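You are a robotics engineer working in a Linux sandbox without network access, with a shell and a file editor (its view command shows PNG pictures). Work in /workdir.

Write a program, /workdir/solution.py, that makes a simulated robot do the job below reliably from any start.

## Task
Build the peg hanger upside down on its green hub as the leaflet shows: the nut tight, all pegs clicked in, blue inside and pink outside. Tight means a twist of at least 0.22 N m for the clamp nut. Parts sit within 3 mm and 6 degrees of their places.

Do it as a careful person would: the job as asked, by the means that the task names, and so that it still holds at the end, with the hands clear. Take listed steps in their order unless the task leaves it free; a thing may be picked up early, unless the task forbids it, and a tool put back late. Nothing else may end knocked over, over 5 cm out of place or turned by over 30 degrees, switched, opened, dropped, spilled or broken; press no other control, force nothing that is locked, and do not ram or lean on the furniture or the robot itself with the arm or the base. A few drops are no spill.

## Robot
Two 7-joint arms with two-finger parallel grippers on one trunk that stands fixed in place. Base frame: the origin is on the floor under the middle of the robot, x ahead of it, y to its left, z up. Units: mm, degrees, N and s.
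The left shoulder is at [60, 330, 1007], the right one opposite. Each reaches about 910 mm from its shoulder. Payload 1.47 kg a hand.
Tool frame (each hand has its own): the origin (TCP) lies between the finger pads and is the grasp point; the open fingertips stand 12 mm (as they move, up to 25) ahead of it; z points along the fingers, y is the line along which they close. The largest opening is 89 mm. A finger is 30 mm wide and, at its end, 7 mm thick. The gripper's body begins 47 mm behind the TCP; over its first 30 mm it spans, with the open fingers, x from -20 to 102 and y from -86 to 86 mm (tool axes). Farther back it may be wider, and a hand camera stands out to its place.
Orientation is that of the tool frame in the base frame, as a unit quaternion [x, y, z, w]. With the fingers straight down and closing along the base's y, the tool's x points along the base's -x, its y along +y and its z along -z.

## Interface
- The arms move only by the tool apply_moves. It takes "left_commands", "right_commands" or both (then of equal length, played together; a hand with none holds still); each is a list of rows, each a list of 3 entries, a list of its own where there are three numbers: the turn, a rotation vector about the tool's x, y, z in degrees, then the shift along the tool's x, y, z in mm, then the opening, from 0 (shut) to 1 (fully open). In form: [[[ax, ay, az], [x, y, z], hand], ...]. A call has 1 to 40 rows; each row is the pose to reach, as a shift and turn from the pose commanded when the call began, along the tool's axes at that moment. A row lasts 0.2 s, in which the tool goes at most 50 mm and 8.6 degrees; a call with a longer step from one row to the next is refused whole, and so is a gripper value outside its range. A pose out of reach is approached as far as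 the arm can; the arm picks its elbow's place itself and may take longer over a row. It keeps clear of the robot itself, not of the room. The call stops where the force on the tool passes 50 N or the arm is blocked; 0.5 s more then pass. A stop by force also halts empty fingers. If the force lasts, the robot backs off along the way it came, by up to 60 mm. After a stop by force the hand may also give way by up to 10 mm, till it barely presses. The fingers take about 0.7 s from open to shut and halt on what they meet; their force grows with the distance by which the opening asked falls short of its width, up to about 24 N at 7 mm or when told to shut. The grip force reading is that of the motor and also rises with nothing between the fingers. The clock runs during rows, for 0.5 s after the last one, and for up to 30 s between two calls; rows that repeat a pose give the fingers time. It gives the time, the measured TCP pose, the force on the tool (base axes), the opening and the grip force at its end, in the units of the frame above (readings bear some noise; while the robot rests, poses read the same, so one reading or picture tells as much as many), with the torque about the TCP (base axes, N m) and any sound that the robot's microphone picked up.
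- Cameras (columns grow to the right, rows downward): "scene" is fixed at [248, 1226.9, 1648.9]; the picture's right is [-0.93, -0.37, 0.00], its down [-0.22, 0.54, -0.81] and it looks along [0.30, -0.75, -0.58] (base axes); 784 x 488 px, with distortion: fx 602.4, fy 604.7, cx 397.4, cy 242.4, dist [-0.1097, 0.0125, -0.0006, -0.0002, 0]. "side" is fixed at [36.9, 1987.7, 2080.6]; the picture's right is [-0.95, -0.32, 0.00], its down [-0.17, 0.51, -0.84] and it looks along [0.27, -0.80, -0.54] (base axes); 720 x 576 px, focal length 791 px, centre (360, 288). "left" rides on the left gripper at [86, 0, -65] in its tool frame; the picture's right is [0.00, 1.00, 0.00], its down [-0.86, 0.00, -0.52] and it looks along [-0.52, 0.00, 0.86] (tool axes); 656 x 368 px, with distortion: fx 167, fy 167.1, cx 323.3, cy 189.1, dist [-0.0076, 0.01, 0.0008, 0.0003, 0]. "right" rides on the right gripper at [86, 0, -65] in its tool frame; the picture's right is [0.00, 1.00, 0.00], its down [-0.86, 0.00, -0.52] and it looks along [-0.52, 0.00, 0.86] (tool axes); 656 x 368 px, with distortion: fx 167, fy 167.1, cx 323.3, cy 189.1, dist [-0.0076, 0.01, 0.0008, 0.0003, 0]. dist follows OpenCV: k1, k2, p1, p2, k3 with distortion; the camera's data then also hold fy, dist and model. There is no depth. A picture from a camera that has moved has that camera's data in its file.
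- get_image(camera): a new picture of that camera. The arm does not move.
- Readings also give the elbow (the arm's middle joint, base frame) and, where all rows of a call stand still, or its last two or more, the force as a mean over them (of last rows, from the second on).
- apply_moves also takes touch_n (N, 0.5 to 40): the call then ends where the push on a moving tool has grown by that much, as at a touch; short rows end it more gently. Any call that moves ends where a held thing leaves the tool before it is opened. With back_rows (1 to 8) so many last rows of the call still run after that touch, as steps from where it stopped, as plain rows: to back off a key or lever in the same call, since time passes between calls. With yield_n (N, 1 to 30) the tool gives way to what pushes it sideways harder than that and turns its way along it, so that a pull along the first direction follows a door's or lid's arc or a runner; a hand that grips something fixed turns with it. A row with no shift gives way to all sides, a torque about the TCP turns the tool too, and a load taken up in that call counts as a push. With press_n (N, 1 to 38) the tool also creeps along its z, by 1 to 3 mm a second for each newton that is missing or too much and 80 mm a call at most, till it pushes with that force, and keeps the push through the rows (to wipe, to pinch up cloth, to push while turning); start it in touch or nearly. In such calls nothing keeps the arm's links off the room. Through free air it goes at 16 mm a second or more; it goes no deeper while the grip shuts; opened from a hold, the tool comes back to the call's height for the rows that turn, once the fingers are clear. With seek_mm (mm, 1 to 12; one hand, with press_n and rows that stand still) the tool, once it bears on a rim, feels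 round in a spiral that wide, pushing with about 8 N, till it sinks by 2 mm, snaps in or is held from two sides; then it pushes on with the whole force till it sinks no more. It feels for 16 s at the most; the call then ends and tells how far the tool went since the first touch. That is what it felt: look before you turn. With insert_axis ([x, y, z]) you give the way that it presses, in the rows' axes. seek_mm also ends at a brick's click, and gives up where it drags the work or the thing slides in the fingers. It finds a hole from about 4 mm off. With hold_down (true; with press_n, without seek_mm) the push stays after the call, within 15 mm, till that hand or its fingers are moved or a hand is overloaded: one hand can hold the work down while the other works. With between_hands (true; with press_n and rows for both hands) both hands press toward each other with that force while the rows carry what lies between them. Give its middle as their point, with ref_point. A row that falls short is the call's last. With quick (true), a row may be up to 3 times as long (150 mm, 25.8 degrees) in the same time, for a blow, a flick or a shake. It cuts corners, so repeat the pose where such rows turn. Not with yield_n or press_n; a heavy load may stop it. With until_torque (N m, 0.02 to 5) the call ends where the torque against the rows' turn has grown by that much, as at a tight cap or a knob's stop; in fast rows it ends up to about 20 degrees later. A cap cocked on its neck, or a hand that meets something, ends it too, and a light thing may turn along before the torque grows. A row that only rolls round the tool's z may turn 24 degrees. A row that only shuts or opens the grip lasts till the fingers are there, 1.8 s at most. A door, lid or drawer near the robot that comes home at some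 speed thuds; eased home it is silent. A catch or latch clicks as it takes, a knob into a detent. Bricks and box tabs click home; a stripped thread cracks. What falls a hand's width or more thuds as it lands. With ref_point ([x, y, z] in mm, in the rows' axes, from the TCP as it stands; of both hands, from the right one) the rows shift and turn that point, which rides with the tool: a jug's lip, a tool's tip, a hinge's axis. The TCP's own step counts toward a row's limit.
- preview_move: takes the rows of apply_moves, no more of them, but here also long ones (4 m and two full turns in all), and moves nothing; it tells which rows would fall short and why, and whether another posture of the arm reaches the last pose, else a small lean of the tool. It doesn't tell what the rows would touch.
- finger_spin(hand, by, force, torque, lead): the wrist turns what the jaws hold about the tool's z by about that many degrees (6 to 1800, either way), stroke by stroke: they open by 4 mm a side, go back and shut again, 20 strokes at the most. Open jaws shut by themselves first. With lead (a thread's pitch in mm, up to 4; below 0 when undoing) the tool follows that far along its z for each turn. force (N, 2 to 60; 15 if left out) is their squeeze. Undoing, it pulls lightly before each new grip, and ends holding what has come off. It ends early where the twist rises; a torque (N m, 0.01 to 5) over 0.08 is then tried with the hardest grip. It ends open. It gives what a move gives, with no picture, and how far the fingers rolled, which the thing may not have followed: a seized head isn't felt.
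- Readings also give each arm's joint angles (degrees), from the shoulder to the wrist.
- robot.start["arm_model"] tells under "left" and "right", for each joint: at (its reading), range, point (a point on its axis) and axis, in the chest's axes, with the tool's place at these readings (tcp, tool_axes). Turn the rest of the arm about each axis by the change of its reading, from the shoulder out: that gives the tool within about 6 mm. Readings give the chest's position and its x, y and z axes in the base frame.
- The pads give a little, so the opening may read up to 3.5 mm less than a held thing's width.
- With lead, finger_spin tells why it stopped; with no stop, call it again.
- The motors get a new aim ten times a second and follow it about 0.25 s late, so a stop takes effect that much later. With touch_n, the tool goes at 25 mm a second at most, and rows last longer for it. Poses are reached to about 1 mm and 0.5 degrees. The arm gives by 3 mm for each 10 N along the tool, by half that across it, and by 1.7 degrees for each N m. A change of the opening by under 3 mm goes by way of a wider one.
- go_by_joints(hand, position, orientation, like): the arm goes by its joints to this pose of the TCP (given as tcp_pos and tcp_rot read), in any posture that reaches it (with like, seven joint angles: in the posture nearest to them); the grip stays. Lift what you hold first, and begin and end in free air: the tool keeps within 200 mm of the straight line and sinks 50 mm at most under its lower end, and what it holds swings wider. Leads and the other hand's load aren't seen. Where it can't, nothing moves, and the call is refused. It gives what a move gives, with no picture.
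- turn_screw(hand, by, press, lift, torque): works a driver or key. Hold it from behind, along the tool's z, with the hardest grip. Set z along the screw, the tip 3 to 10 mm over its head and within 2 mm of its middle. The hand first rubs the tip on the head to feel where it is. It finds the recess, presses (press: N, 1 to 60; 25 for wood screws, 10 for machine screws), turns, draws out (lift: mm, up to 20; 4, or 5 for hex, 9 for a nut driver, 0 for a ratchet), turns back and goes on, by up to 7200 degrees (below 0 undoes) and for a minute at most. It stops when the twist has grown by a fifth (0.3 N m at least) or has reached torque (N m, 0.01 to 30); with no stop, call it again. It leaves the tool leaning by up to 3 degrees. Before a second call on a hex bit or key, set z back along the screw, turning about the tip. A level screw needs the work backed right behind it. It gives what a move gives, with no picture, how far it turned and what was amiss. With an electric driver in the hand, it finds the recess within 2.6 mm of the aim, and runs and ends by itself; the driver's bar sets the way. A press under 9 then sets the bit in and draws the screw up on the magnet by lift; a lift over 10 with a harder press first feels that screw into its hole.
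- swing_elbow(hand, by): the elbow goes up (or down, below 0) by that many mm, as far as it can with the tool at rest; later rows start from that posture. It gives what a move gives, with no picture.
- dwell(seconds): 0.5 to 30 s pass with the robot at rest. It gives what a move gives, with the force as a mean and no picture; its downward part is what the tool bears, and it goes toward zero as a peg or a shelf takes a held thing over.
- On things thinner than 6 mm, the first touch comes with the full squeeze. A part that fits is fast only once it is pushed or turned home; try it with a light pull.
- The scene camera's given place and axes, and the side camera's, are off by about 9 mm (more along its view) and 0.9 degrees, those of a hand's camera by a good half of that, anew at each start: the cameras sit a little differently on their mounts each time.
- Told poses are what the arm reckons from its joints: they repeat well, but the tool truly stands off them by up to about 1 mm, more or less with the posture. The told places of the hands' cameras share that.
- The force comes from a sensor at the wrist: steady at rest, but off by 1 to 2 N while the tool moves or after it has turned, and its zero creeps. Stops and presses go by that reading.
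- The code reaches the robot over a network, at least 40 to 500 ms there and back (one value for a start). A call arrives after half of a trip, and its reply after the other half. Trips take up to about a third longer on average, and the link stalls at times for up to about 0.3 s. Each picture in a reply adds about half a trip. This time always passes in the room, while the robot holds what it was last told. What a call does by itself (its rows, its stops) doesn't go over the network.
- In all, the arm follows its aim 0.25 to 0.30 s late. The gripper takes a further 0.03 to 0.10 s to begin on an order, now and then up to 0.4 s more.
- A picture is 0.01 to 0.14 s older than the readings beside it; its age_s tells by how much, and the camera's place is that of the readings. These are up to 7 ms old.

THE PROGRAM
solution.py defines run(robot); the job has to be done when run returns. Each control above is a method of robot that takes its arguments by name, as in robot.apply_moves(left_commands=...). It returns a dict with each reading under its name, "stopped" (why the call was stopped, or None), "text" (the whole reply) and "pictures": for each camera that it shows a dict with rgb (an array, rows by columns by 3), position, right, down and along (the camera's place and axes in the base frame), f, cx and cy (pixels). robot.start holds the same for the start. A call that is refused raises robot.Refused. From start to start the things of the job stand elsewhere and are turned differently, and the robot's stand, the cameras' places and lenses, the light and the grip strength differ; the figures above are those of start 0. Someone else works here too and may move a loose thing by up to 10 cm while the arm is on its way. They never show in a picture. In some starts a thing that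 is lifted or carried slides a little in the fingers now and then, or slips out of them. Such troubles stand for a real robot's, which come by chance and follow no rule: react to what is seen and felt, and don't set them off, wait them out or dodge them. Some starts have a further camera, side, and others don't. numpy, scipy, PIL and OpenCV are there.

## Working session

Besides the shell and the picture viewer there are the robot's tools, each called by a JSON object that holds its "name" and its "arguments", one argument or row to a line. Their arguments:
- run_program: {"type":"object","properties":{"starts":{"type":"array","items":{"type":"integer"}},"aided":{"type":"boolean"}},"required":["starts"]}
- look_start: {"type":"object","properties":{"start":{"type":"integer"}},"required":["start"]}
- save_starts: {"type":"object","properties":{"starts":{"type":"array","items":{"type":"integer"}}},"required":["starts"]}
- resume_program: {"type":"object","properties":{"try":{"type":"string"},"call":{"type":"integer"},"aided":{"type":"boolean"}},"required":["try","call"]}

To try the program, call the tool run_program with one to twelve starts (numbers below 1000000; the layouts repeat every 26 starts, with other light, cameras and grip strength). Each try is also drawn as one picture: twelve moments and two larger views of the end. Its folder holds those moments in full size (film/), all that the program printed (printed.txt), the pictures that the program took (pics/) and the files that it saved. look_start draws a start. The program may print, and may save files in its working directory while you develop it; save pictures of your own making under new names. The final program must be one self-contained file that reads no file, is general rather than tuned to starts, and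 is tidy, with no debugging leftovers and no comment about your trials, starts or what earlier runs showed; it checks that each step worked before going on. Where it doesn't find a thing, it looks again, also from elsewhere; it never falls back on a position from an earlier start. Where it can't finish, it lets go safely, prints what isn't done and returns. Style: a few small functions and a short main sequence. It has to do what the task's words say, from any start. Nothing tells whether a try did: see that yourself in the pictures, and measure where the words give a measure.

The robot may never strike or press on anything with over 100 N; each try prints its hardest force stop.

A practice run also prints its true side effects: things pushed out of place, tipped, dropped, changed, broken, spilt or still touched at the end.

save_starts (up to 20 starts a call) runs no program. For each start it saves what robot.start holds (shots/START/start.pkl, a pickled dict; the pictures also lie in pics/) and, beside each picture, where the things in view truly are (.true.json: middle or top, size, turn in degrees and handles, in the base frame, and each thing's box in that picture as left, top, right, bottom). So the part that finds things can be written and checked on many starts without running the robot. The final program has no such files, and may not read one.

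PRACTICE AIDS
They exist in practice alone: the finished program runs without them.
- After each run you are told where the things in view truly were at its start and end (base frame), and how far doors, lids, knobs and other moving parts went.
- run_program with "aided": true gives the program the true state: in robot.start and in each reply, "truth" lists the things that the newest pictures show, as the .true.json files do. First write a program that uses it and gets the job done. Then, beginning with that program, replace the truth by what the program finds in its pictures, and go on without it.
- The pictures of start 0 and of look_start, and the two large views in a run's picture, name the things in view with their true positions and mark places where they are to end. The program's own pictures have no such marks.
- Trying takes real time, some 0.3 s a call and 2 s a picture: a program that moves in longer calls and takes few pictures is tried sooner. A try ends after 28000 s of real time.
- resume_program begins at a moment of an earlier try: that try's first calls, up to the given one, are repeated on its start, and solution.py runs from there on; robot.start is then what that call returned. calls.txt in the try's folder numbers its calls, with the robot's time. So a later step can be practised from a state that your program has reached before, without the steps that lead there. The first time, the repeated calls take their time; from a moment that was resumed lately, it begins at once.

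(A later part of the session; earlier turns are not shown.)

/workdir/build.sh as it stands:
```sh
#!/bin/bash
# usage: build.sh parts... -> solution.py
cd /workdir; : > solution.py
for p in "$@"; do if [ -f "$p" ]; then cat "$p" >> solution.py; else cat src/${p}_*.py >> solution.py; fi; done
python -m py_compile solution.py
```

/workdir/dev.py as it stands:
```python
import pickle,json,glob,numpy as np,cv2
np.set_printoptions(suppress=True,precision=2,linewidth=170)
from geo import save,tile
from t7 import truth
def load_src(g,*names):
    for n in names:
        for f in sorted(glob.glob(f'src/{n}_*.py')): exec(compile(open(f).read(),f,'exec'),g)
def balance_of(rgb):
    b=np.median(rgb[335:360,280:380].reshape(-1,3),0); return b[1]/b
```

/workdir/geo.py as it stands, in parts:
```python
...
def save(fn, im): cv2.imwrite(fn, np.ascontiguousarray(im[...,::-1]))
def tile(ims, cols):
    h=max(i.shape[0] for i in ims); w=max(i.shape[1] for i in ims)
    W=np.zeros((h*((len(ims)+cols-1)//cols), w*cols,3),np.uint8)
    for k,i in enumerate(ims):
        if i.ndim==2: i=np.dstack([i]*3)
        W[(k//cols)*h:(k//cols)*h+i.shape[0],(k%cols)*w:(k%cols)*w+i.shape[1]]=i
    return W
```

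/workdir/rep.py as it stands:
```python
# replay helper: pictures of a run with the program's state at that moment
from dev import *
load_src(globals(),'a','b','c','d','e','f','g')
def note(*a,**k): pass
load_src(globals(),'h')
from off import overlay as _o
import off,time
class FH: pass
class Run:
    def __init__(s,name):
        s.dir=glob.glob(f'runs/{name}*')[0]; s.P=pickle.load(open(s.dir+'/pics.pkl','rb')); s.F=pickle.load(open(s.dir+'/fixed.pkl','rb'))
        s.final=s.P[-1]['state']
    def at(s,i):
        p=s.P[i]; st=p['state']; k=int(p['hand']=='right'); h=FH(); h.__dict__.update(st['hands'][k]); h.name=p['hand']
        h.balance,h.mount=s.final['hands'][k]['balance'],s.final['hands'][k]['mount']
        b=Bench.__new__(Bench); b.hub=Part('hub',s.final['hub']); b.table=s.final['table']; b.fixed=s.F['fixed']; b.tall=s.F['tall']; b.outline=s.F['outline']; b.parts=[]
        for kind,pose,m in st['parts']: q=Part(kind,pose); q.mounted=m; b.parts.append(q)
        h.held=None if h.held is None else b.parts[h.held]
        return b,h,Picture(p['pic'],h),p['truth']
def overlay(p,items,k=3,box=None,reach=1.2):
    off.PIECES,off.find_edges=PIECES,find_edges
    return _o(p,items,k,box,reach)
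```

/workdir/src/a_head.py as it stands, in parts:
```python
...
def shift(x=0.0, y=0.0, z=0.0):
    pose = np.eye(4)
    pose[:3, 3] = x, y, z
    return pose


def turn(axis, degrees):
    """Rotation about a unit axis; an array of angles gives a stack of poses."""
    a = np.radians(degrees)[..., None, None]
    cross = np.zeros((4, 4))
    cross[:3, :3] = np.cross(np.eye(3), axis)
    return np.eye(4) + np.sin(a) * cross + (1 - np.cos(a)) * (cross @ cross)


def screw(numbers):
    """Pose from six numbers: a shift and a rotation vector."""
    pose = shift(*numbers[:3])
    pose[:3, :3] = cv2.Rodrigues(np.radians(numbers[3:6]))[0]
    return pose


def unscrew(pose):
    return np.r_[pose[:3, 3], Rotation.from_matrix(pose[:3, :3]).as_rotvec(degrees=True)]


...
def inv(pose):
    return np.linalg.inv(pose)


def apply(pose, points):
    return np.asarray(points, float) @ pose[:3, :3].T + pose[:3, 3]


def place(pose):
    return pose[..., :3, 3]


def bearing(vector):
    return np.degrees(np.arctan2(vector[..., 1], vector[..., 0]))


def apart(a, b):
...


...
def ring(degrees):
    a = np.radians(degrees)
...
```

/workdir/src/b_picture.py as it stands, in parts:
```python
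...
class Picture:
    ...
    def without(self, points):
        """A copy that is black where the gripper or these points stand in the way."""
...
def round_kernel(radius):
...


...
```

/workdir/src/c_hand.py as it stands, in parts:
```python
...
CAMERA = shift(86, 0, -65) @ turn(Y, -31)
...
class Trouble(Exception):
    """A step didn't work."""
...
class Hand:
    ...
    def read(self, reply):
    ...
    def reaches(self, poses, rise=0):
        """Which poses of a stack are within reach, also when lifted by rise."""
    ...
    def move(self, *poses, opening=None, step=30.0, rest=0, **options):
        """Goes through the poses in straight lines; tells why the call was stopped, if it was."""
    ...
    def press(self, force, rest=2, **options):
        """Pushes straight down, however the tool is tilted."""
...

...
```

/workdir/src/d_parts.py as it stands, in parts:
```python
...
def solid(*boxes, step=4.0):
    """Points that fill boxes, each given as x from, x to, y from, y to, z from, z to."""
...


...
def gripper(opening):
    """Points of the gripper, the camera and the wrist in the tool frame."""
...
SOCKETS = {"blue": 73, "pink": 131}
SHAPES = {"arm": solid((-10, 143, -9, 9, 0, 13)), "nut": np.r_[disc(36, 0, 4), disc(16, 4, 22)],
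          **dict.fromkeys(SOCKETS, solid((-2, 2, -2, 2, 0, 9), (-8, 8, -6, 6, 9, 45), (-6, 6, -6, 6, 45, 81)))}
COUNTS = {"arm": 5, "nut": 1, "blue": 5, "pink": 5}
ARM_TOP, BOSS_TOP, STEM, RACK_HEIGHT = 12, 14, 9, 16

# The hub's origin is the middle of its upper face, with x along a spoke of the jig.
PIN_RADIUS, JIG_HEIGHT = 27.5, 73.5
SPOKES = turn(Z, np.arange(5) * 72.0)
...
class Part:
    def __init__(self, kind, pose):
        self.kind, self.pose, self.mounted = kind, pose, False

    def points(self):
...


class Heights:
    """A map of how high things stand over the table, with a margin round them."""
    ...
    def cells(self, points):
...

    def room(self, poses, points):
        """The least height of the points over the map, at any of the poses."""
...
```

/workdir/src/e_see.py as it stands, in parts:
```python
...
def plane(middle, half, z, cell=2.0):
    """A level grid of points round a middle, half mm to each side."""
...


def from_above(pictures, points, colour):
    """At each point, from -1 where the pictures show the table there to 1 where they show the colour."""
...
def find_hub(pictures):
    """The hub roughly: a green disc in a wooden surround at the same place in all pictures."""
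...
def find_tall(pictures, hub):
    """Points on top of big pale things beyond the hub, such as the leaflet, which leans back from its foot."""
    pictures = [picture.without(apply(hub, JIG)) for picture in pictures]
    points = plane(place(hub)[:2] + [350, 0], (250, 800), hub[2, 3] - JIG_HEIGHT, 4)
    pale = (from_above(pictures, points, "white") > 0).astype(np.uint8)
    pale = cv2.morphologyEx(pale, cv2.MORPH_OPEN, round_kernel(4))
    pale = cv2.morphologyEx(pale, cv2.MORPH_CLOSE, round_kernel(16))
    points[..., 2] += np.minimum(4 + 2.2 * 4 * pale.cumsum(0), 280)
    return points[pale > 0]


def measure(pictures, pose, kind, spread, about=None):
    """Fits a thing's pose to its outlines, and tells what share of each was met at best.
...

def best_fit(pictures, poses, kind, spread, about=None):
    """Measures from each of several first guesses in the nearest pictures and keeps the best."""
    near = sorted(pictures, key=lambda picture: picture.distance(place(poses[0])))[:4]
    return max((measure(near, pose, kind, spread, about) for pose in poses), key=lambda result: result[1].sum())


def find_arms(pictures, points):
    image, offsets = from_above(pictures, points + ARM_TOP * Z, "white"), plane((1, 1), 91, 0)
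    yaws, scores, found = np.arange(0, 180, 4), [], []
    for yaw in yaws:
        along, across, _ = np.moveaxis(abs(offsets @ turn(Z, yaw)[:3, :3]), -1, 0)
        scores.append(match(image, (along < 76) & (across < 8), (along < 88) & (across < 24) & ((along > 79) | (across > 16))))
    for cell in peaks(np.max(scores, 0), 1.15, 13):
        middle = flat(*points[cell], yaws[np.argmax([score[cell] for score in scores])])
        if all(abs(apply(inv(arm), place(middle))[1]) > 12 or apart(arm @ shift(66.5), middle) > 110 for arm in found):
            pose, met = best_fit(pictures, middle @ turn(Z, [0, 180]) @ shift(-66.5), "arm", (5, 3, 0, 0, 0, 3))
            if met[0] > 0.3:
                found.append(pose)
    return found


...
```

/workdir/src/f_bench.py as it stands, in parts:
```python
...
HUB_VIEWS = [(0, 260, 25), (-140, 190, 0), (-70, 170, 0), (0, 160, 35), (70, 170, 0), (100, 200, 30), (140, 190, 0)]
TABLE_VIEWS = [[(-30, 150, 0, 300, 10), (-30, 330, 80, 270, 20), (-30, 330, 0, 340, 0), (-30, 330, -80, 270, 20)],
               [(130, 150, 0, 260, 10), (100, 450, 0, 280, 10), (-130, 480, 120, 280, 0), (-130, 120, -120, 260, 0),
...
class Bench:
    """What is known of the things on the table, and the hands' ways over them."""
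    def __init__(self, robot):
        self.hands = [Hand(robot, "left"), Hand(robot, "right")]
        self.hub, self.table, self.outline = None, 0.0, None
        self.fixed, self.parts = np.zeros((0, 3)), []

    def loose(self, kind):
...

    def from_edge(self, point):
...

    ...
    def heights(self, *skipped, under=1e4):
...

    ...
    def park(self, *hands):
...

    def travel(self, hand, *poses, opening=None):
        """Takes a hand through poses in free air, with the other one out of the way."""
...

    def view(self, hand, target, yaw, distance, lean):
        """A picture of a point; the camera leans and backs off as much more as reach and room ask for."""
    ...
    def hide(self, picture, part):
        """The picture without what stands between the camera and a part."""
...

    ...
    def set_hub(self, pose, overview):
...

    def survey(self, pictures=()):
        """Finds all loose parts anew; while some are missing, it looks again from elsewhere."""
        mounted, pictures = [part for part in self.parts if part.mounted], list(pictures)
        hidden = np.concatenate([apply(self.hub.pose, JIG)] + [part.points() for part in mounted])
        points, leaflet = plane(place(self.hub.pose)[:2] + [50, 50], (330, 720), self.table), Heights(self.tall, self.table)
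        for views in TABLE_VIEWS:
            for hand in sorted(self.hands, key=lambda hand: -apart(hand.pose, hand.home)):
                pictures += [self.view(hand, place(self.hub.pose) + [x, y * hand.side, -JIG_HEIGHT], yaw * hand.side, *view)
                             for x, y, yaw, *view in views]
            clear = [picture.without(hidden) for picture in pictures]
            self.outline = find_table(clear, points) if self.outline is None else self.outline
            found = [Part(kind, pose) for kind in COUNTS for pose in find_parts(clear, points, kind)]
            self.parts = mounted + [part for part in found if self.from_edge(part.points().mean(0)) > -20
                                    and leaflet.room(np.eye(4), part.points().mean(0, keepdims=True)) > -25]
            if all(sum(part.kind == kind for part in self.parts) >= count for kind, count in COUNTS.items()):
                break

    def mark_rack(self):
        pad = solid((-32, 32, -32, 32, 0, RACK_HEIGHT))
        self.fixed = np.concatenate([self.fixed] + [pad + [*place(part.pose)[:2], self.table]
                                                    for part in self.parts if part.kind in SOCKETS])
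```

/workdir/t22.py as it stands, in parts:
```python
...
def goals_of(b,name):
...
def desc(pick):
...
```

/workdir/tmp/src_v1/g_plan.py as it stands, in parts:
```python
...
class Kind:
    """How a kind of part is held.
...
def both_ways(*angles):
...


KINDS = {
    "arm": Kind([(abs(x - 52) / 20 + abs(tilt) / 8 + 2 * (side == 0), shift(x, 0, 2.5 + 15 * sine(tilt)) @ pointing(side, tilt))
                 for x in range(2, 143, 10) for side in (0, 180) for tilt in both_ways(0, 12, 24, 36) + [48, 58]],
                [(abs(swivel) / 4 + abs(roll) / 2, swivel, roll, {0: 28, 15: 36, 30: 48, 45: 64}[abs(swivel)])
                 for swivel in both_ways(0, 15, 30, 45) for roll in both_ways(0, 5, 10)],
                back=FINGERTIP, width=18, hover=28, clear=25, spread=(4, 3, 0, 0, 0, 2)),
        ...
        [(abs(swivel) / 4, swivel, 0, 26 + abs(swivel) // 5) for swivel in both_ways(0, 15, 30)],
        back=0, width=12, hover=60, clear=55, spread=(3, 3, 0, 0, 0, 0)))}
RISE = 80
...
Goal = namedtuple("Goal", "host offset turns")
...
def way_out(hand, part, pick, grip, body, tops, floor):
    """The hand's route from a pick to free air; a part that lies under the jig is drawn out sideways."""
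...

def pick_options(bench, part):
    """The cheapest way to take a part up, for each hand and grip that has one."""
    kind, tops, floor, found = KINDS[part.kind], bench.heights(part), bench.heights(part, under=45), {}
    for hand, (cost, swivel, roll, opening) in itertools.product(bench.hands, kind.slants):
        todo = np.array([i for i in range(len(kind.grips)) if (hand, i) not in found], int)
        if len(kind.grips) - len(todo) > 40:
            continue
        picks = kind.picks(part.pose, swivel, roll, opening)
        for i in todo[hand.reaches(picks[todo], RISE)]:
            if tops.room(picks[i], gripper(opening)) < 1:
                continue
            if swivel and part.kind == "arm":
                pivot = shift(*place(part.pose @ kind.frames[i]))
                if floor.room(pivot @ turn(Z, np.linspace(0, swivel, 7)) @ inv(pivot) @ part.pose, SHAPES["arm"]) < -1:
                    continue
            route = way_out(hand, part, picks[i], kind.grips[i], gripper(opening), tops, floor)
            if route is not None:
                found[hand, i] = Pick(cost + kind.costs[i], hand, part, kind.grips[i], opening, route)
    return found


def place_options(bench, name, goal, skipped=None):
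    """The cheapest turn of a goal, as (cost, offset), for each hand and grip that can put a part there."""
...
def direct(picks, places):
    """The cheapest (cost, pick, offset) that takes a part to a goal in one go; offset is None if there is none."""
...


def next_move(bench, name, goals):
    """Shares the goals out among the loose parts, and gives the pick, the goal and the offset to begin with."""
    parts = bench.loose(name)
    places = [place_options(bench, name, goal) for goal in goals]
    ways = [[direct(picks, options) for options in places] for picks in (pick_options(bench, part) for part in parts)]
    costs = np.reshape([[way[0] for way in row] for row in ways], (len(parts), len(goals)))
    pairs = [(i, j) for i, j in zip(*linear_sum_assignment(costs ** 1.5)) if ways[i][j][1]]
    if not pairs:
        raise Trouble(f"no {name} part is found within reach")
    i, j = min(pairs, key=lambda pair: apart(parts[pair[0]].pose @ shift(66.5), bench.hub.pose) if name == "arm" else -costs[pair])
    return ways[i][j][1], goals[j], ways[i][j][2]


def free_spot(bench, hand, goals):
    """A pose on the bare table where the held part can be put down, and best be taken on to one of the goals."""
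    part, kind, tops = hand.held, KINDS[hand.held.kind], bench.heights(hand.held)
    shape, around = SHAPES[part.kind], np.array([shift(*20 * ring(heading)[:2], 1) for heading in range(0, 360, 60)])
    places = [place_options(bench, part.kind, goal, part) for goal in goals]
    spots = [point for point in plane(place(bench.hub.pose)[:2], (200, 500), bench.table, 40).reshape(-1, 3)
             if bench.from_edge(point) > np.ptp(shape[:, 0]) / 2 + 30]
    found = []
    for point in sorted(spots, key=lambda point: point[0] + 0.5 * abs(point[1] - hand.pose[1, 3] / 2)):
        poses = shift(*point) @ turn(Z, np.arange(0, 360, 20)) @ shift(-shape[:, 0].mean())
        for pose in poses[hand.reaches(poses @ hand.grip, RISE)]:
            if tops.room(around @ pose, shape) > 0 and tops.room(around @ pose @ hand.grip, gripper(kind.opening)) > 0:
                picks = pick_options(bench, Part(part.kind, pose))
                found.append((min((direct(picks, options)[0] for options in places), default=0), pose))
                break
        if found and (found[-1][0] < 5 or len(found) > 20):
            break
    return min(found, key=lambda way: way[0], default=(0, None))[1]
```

```bash
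cd /workdir && cat > src/h_steps.py <<'E'


# ---------------------------------------------------------------- steps

TIGHT, PITCH = 0.3, 1.25


def take(bench, pick):
    """Takes a last look at a part, grasps it and lifts it into free air."""
    hand, part, kind = pick.hand, pick.part, KINDS[pick.part.kind]
    bench.travel(hand, shift(z=RISE) @ pick.route[0], shift(z=kind.hover) @ pick.route[0], opening=pick.opening)
    seen, met = measure([bench.hide(hand.picture(), part)], part.pose, part.kind, kind.spread)
    note("last look", part.kind, unscrew(inv(part.pose) @ seen), met, part=seen, kind=part.kind)
    if not is_there(met):
        raise Trouble(f"the {part.name} isn't where it was")
    route, part.pose = seen @ inv(part.pose) @ pick.route, seen
    if hand.move(shift(z=kind.hover - 8) @ route[0], route[0], step=4, touch_n=5):
        raise Trouble("the fingers met something on their way down")
    hand.move(opening=0)
    if abs(hand.width - kind.width) > 3.5:
        hand.move(opening=max(pick.opening, hand.width + 10))
        raise Trouble(f"the fingers didn't get hold of the {part.name}")
    hand.held, hand.grip = part, pick.grip @ screw(unscrew(inv(route[0]) @ hand.pose) * [1, 0, 1, 0, 1, 0])
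    if hand.move(*route[1:], step=10):
        raise Trouble(f"the {part.name} caught on something")


def let_go(hand):
    kind, hand.held = KINDS[hand.held.kind], None
    hand.move(opening=kind.opening)
    hand.move(shift(z=kind.clear) @ hand.pose, step=15)


def check_grip(bench, hand, picture):
    """Measures anew how the held part sits between the pads."""
    part, pads, picture = hand.held, hand.pose @ shift(z=15), bench.hide(picture, hand.held)
    if part.kind == "arm":
        guesses = [part.pose @ shift(way) for way in (0, -6, 6)] + [pads @ turn(Y, dip) @ inv(pads) @ part.pose for dip in both_ways(5, 10, 15)]
        seen, met = best_fit([picture], guesses, part.kind, (3, 1, 1, 0, 1, 1), pads)
        note("in hand", unscrew(inv(pads) @ seen @ inv(part.pose) @ pads), met, part=seen, kind="arm")
        hand.grip, part.pose = inv(seen) @ hand.pose, seen
    else:
        note("in hand", part.kind, part=part.pose, kind=part.kind)


def sight(bench, hand, tool, target):
    """The nearest pose over the tool's goal from which the camera sees past the fingers to a target."""
    def lean(points):
        return bearing((points - place(CAMERA))[..., [2, 0]] * [1, -1])

    tops, body = bench.heights(hand.held), hand.body()
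    for up, back in sorted(itertools.product((25, 40, 55, 90), range(0, 61, 10)), key=sum):
        poses = np.array([shift(*-way * ring(bearing(tool[:3, 0]))[:2], up) @ tool for way in (back, 0)])
        if (lean(apply(inv(poses[0]), target)) < lean(body[body[:, 2] > -46]).min() - 5
                and hand.reaches(poses).all() and tops.room(poses, body) > 3):
            return poses
    return [shift(z=KINDS[hand.held.kind].clear) @ tool] * 2


def aim_at_hub(bench, hand, goal, offset):
    """Brings the held part just over its goal and measures both; gives the tool's pose that would seat it."""
    kind, tool = KINDS[hand.held.kind], goal.host.pose @ offset @ hand.grip
    bench.travel(hand, shift(z=kind.clear) @ tool, shift(z=min(kind.clear, 20)) @ tool)
    picture = hand.picture()
    check_grip(bench, hand, picture)
    hub, met = measure([bench.hide(picture, goal.host)], goal.host.pose, "hub", (0.7, 0.7, 0, 0, 0, 0))
    note("host", unscrew(inv(goal.host.pose) @ hub), met)
    return hub @ offset @ hand.grip


def aim_at_socket(bench, hand, goal, offset):
    """Measures a socket from close by and brings the held peg over it; gives the tool's pose that would seat it."""
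    socket = goal.host.pose @ goal.offset
    look, above = sight(bench, hand, goal.host.pose @ offset @ hand.grip, apply(socket, STEM * Z))
    bench.travel(hand, look)
    picture = hand.picture()
    check_grip(bench, hand, picture)
    seen, met = best_fit([bench.hide(picture, goal.host)], [socket @ shift(y=way) for way in (0, 3, -3, 6, -6)], "socket", (2, 2, 0, 0, 0, 0))
    note("socket", unscrew(inv(socket) @ seen), met, place(look) - place(goal.host.pose @ offset @ hand.grip))
    if met[0] > 0.5:
        goal.host.pose = seen @ inv(goal.offset)
    tool = goal.host.pose @ offset @ hand.grip
    hand.move(above, shift(z=15) @ tool, step=10)
    return tool


def over(hand, tool):
    return hand.pose[2, 3] - tool[2, 3]


def seat_arm(bench, hand, goal, offset):
    """Lowers the arm's root hole onto its pin."""
    tool = aim_at_hub(bench, hand, goal, offset)
    hand.move(shift(z=14) @ tool, shift(z=-1) @ tool, step=2, touch_n=3)
    if over(hand, tool) > 2.5:
        hand.press(3, seek_mm=3)
    if over(hand, tool) > 2.5:
        return False
    hand.move(tool, step=1)
    return True


def seat_nut(bench, hand, goal, offset):
    """Sets the nut on the stud and screws it down till it is tight."""
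    tool = aim_at_hub(bench, hand, goal, offset)
    hand.move(shift(z=14) @ tool, tool, step=2, touch_n=3)
    if over(hand, tool) > 10.5:
        hand.press(3, seek_mm=3)
    if over(hand, tool) > 10.5:
        return False
    nut, hand.held = hand.held, None
    for _ in range(7):
        hand.read(hand.robot.finger_spin(hand=hand.name, by=720, force=20, torque=TIGHT, lead=PITCH))
        if "rose to the torque" in hand.text:
            hand.held = nut
            return True
    raise Trouble("the nut doesn't get tight")


def seat_peg(bench, hand, goal, offset):
    """Pushes the peg into its socket till it clicks."""
    tool = aim_at_socket(bench, hand, goal, offset)
    hand.move(shift(z=11) @ tool, shift(z=-5) @ tool, step=1, touch_n=5)
    if "snap" not in hand.text and over(hand, tool) > 4:
        hand.press(4, seek_mm=3)
    for force in (7, 12):
        if "snap" not in hand.text and over(hand, tool) < 4:
            hand.press(force, rest=5)
    return "snap" in hand.text


SEAT = {"arm": seat_arm, "nut": seat_nut, "blue": seat_peg, "pink": seat_peg}


def set_aside(bench, hand, goals=()):
    """Puts the held part down, a peg into the rack, where it can be taken with a better grip."""
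    part, spot = hand.held, free_spot(bench, hand, goals)
    if spot is None:
        raise Trouble(f"there is no room to put the {part.name} down")
    bench.travel(hand, shift(z=RISE) @ spot @ hand.grip, shift(z=20) @ spot @ hand.grip)
    check_grip(bench, hand, hand.picture())
    tool = spot @ hand.grip
    hand.move(shift(z=13) @ tool, shift(z=-6) @ tool, step=2, touch_n=3)
    if part.kind in SOCKETS and over(hand, tool) > 4:
        hand.press(3, seek_mm=5)
    part.pose = spot
    let_go(hand)


def sits(bench, part, pictures):
    """Measures a mounted part, which may have turned a little with the hub; tells whether it is in its place."""
    hub = bench.hub.pose
    guesses = hub @ turn(Z, [0, 2.5, -2.5]) @ inv(hub) @ part.pose
    spread = {"arm": (1, 1, 1, 0, 0, 1), "nut": (1, 1, 2, 0, 0, 0)}.get(part.kind, (1, 1, 0, 0, 0, 0))
    seen, met = best_fit([bench.hide(picture, part) for picture in pictures], guesses, part.kind, spread)
    note("sits", part.kind, len(pictures), unscrew(inv(part.pose) @ seen), met, part=seen, kind=part.kind)
    if not is_there(met) or seen[2, 3] > part.pose[2, 3] + 3.5:
        return False
    part.pose = shift(z=part.pose[2, 3] - seen[2, 3]) @ seen
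    return True


def inspect(bench, parts):
    """Looks at mounted parts from several sides; those that aren't in their places count as loose again."""
    for views in CHECK_VIEWS:
        hand = min(bench.hands, key=lambda hand: apart(hand.pose, bench.hub.pose))
        pictures = [bench.view(hand, place(bench.hub.pose), *view) for view in views]
        parts = [part for part in parts if not sits(bench, part, pictures)]
        if not parts:
            return
    for part in parts:
        part.mounted = False
    raise Trouble(f"a {parts[0].name} isn't in its place")


def deliver(bench, hand, goal, offset):
    """Seats the held part at its goal, lets go and looks whether it sits there."""
    part = hand.held
    for _ in range(3):
        if SEAT[part.kind](bench, hand, goal, offset):
            part.pose, part.mounted = goal.host.pose @ offset, True
            let_go(hand)
            return sits(bench, part, [hand.picture()]) or inspect(bench, [part])
        hand.move(shift(z=20) @ hand.pose, step=10)
    raise Trouble(f"the {part.name} doesn't go into its place")


def empty_hands(bench):
    for hand in bench.hands:
        if hand.held:
            try:
                set_aside(bench, hand)
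            except Trouble as trouble:
                print(f"While putting a part down: {trouble}.")


def mount(bench, name, goals):
    """Fills all the goals with loose parts of one kind."""
    for _ in range(len(goals) + 7):
        mounted = [part for part in bench.parts if part.mounted]
        vacant = [goal for goal in goals if not any(part.kind == name and apart(part.pose, goal.host.pose @ goal.offset) < 14 for part in mounted)]
        try:
            if not vacant:
                return inspect(bench, mounted)
            pick, goal, offset = next_move(bench, name, vacant)
            note("PLAN", name, pick=pick, goal=None if offset is None else goal.host.pose @ offset)
            take(bench, pick)
            if offset is None:
                set_aside(bench, pick.hand, vacant)
            else:
                deliver(bench, pick.hand, goal, offset)
        except Trouble as trouble:
            print(f"Looking again: {trouble}.")
            note("TROUBLE", trouble)
            empty_hands(bench)
            bench.survey()
            note("survey", parts=bench.parts)
    raise Trouble(f"a {NAMES[name]} couldn't be fitted")


def build(bench):
    bench.survey(bench.find_hub())
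    note("survey", unscrew(bench.hub.pose), [hand.mount for hand in bench.hands], parts=bench.parts)
    mount(bench, "arm", [Goal(bench.hub, spoke @ shift(PIN_RADIUS), [(0, 0)]) for spoke in SPOKES])
    arms = [part for part in bench.parts if part.mounted]
    mount(bench, "nut", [Goal(bench.hub, shift(z=ARM_TOP), [(abs(yaw) / 90, yaw) for yaw in range(-180, 180, 15)])])
    turns = [(abs(yaw) / 3, yaw + side) for yaw in both_ways(0, 20, 45, 70) for side in (0, 180)]
    for colour, along in SOCKETS.items():
        mount(bench, colour, [Goal(arm, shift(along, 0, BOSS_TOP - STEM), turns) for arm in arms])


def run(robot):
    bench = Bench(robot)
    try:
        build(bench)
        print("The peg hanger is built.")
    except (Trouble, robot.Refused) as trouble:
        missing = {name: count - sum(part.mounted and part.kind == name for part in bench.parts) for name, count in COUNTS.items()}
        print(f"Stopped: {trouble}. Not fitted:", ", ".join(f"{count} x {NAMES[name]}" for name, count in missing.items() if count))
        empty_hands(bench)
    bench.park(*bench.hands)
E
python - <<'E'
def sub(f,a,b):
    s=open(f).read(); assert s.count(a)==1,(f,a,s.count(a)); open(f,'w').write(s.replace(a,b))
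f='src/d_parts.py'
sub(f,'''COUNTS = {"arm": 5, "nut": 1, "blue": 5, "pink": 5}
''','''COUNTS = {"arm": 5, "nut": 1, "blue": 5, "pink": 5}
NAMES = {"hub": "hub", "arm": "hanger arm", "nut": "clamp nut", "blue": "blue peg", "pink": "pink peg"}
''')
sub(f,'self.kind, self.pose, self.mounted = kind, pose, False','self.kind, self.name, self.pose, self.mounted = kind, NAMES[kind], pose, False')
f='src/e_see.py'
sub(f,'''def best_fit(''','''def is_there(met):
    """Whether enough of a part's outline, and of a hole if it has any, was met."""
    return met[0] > 0.2 and met[len(met) > 1:].max() > 0.3


def best_fit(''')
sub(f,'''            if met[0] > 0.3:
                found''','''            if met[0] > 0.3 and is_there(met):
                found''')
f='src/f_bench.py'
sub(f,'''TABLE_VIEWS =''','''CHECK_VIEWS = [[(-80, 210, 10), (0, 230, 0), (80, 210, 10)], [(140, 260, 0), (40, 240, 30), (-40, 240, 30), (-140, 260, 0)]]
TABLE_VIEWS =''')
sub(f,'self.fixed, self.parts = np.zeros((0, 3)), []','self.fixed, self.parts, self.holes = np.zeros((0, 3)), [], []')
sub(f,'self.from_edge(part.points().mean(0)) > -20','self.from_edge(part.points().mean(0)) > 0')
sub(f,'''                break

    def mark_rack(self):
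        pad = solid((-32, 32, -32, 32, 0, RACK_HEIGHT))
        self.fixed = np.concatenate([self.fixed] + [pad + [*place(part.pose)[:2], self.table]
                                                    for part in self.parts if part.kind in SOCKETS])''','''                break
        for part in self.parts:
            if part.kind in SOCKETS and not part.mounted and all(apart(part.pose, hole) > 10 for hole in self.holes):
                self.holes.append(part.pose)
                self.fixed = np.r_[self.fixed, solid((-32, 32, -32, 32, 0, RACK_HEIGHT)) + [*place(part.pose)[:2], self.table]]''')
f='src/g_plan.py'
sub(f,'back=0, width=12, hover=60, clear=55, spread=(3, 3, 0, 0, 0, 0)','back=0, width=12, hover=60, clear=55, spread=(0.25, 1, 0, 0, 0, 0)')
sub(f,'KINDS = {\n    "arm": Kind([(abs(x - 52) / 20 +','KINDS = {\n    "arm": Kind([(abs(x - 52) / 20 + max(x - 102, 0) / 4 +')
sub(f,'raise Trouble(f"no {name} part is found within reach")','raise Trouble(f"no {NAMES[name]} is found within reach")')
s=open(f).read(); i=s.index('def free_spot')
open(f,'w').write(s[:i]+'''def resting_places(bench, hand):
    """Stacks of poses at which the held part could rest: empty holes of the rack for a peg, else the table."""
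    if hand.held.kind in SOCKETS:
        return [hole @ turn(Z, both_ways(0, 30, 150) + [180]) for hole in bench.holes
                if all(apart(hole, part.pose) > 10 for part in bench.parts if part is not hand.held)]
    along = SHAPES[hand.held.kind][:, 0]
    spots = [point for point in plane(place(bench.hub.pose)[:2], (200, 500), bench.table, 40).reshape(-1, 3)
             if bench.from_edge(point) > np.ptp(along) / 2 + 30]
    return [shift(*point) @ turn(Z, np.arange(0, 360, 20)) @ shift(-along.mean())
            for point in sorted(spots, key=lambda point: point[0] + 0.5 * abs(point[1] - hand.pose[1, 3] / 2))]


def free_spot(bench, hand, goals):
    """A pose at which the held part can be put down, and best be taken on to one of the goals."""
    part, tops = hand.held, bench.heights(hand.held)
    margin, lift = (0, STEM + 1) if part.kind in SOCKETS else (20, 1)
    around = np.array([shift(*margin * ring(heading)[:2], lift) for heading in range(0, 360, 60)])
    places, found = [place_options(bench, part.kind, goal, part) for goal in goals], []
    for poses in resting_places(bench, hand):
        for pose in poses[hand.reaches(poses @ hand.grip, RISE)]:
            if (tops.room(around @ pose, SHAPES[part.kind]) > 0
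                    and tops.room(shift(z=1 - lift) @ around @ pose @ hand.grip, gripper(KINDS[part.kind].opening)) > 0):
                picks = pick_options(bench, Part(part.kind, pose), part)
                found.append((min((direct(picks, options)[0] for options in places), default=0), pose))
                break
        if found and (found[-1][0] < 5 or len(found) > 20):
            break
    return min(found, key=lambda way: way[0], default=(0, None))[1]
''')
sub(f,'''def pick_options(bench, part):''','''def pick_options(bench, part, skipped=None):''')
sub(f,'bench.heights(part), bench.heights(part, under=45), {}','bench.heights(part, skipped), bench.heights(part, skipped, under=45), {}')
sub('src/e_see.py','met[len(met) > 1:]','met[int(len(met) > 1):]')
E
cat > t33.py <<'E'
# planner dry run on the state of a real run (after its first survey, re-surveyed offline)
from rep import *
import t22,sys
def bench_from(name):
    r=Run(name); s=int(name.split('start')[1])%26
    A=[r.at(i) for i in list(range(4))+[4,5,10,11,12,17]+list(range(18,26))]; b0=A[-1][0]
    class R: start=pickle.load(open(f'shots/{s}/start.pkl','rb'))
    R.start.setdefault('stopped',None); R.start.setdefault('text','')
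    b=Bench(R); b.set_hub(b0.hub.pose,[a[2] for a in A[:4]])
    global TABLE_VIEWS
    import rep; rep.TABLE_VIEWS[:]=[[]]
    b.survey([a[2] for a in A]); return b
if __name__=='__main__':
  for name in sys.argv[2:]:
    b=bench_from(name); t=time.time(); line=f'{name} {place(b.hub.pose)[:2].round()} {[len(b.loose(k)) for k in COUNTS]}'
    for k in list(COUNTS)[:int(sys.argv[1])]:
        goals=[Goal(*g) for g in t22.goals_of(b,k)]; line+=' |'
        for _ in range(9):
            if not goals: break
            try: pick,goal,off=next_move(b,k,goals)
            except Trouble as e: line+=' FAIL'; break
            line+=' '+t22.desc(pick); h=pick.hand
            if off is None:
                h.held,h.grip,h.pose=pick.part,pick.grip,pick.route[-1]; pick.part.pose=h.pose@inv(h.grip); p=free_spot(b,h,goals); h.held=None
                if p is None: line+='NOSPOT'; break
                pick.part.pose=p; line+=f'>{(place(p)-place(b.hub.pose))[:2].round()}'
            else:
                pick.part.pose=goal.host.pose@off; pick.part.mounted=True; goals=[g for g in goals if g is not goal]
    print(line,f'{time.time()-t:.0f}s',flush=True)
E
export OMP_NUM_THREADS=1; (python t33.py 2 016_start{0,1,2,3,7,9} & python t33.py 2 016_start{11,12,16,20,22,23}; wait)
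```

```text
016_start11 [693.   1.] [5, 1, 5, 5] | l112r10x120 l52t12 l72t24 l52t36w-30 l52 | r6 10s
016_start0 [642. 100.] [5, 1, 5, 5] | l102x20 l52 l52 l52 l52 | l6 13s
016_start1 [643.  51.] [5, 1, 5, 5] | l52t24w11r9x40 l52 l52 l52 l42 | l6 9s
016_start12 [643.  51.] [5, 1, 5, 5] | l52t12x40 l52 l52 l52 FAIL | l6 21s
016_start2 [542.   0.] [5, 1, 5, 5] | l82 l52 l52 l52 l52 | l6 7s
016_start16 [643.  51.] [5, 1, 5, 5] | l52t24w11r9x40 l52 l52 l52 l42 | l6 9s
016_start3 [443.  51.] [5, 1, 5, 5] | l52r5x20 l72 r52 l52 l52t12 | l6 13s
016_start20 [693. 100.] [5, 1, 5, 5] | l72 l52t12x57 l52t12 l22t36w-33r4 l52t12 | l6 23s
016_start7 [693.   0.] [5, 1, 5, 5] | l52t24 l52r10x120 l52 l52t48w34r3 l52t24 | l12t20>[-120.  180.] l6 14s
016_start9 [643. 151.] [5, 1, 5, 5] | l52 l52 l52 l52 l52 | l12t20>[-120. -180.] l6 10s
016_start22 [693. -50.] [5, 1, 5, 5] | r12t36r4x28>[ -18. -203.] l52t24x20 r52t12 l82t36x80 l52 l52 | r6 24s
016_start23 [642.  51.] [5, 1, 5, 5] | l52r5 l72x80 l42 l52 l52 | l14t30>[-120.  180.] l6 16s
```

```bash
cd /workdir && export OMP_NUM_THREADS=1; sed -i "s|s.dir=glob.glob(f'runs/{name}\*')\[0\]|s.dir='runs/'+name|" rep.py && ./build.sh a b c d e f g h tmp/spy.py && cat > t34.py <<'E'
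from t33 import *
b=bench_from('016_start12'); part=min(b.loose('arm'),key=lambda p:apart(p.pose,shift(719,48)))
b.parts=[p for p in b.parts if p.kind!='arm' or p is part]
kind=KINDS['arm']; tops=b.heights(part); h=b.hands[0]; out=[]
for roll in (-20,-15,-10,-5,0,5,10,15,20):
  for sw,op in ((0,24),(0,28),(15,36),(-15,36),(30,48),(-30,48)):
    picks=kind.picks(part.pose,sw,roll,op); ok=h.reaches(picks,RISE)
    r=[(round(float(tops.room(picks[i],gripper(op))),1),i) for i in np.flatnonzero(ok)]
    r.sort(reverse=True)
    if r and r[0][0]>-3:
        print(roll,sw,op,[(a,int(kind.frames[i][0,3]),int(round(np.degrees(np.arcsin(kind.grips[i][0,2])))),int(kind.grips[i][0,0]<0), way_out(h,part,picks[i],kind.grips[i],gripper(op),tops,b.heights(part,under=45)) is not None) for a,i in r[:4] if a>-3])
im=np.clip((tops.map-720)*2.5,0,255).astype(np.uint8); im=np.dstack([im]*3); c=tops.cells(part.points()); im[c]=(255,0,0)
save('tmp/a.png',cv2.resize(im[230:460,380:640][::-1,::-1],None,fx=4,fy=4,interpolation=cv2.INTER_NEAREST))
E
python t34.py
```

```text
-5 15 36 [(3.0, 142, -48, 1, False)]
0 15 36 [(2.5, 142, -58, 1, False)]
20 0 24 [(4.5, 142, -58, 1, False)]
```

View /workdir/tmp/a.png

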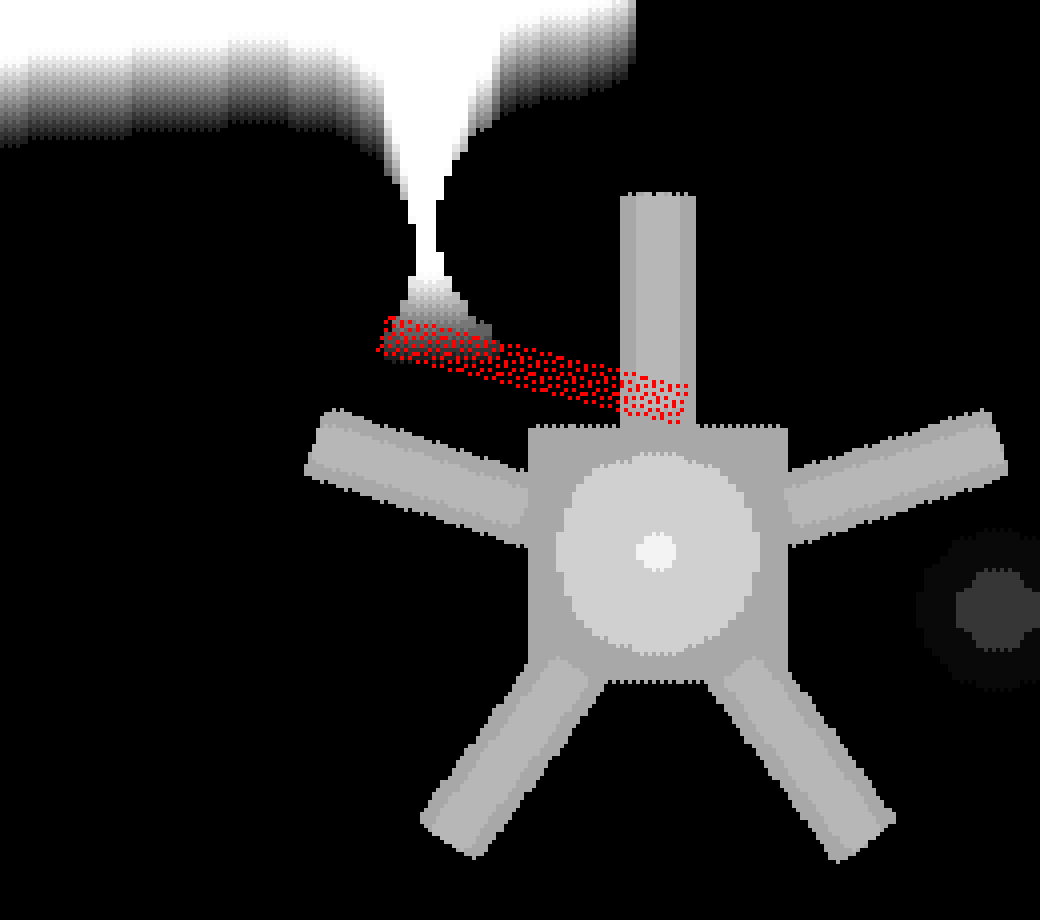

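```bash
cd /workdir && export OMP_NUM_THREADS=1; python - <<'E'
def sub(f,a,b):
    s=open(f).read(); assert s.count(a)==1,(f,a,s.count(a)); open(f,'w').write(s.replace(a,b))
sub('src/e_see.py','''    pale = (from_above(pictures, points, "white") > 0).astype(np.uint8)
    pale = cv2.morphologyEx(pale, cv2.MORPH_OPEN, round_kernel(4))
    pale = cv2.morphologyEx(pale, cv2.MORPH_CLOSE, round_kernel(16))
''','''    pale = ndimage.binary_opening(from_above(pictures, points, "white") > 0.1, np.ones((7, 7)))
    pale = ndimage.binary_propagation(ndimage.binary_erosion(pale, np.ones((13, 13))), mask=pale)
    pale = ndimage.binary_fill_holes(np.pad(pale, ((0, 1), (0, 0)), constant_values=True))[:-1]
''')
sub('src/e_see.py','return points[pale > 0]','return points[pale]')
E
cat > t35.py <<'E'
from rep import *
import sys
ims=[]
for name in sys.argv[1:]:
    r=Run(name); A=[r.at(i) for i in range(4)]; hub=A[0][0].hub.pose; P=[a[2] for a in A]
    tall=find_tall(P,hub); pts=plane(place(hub)[:2]+[350,300],(300,450),720,4); H=Heights(tall,720)
    im=np.dstack([from_above([p.without(apply(hub,JIG)) for p in P],pts,'white')*.5+.5,np.zeros(pts.shape[:2]),np.clip((H.map[H.cells(pts)]-720)/200+.3*(H.map[H.cells(pts)]>720),0,1)])
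    ims.append(cv2.resize((im[::-1,::-1]*255).astype(np.uint8),None,fx=2,fy=2))
save('tmp/a.png',tile(ims,4))
E
python t35.py 016_start{0,1,2,3,7,9,11,12,16,20,22,23}
```

```text
(no output)
```

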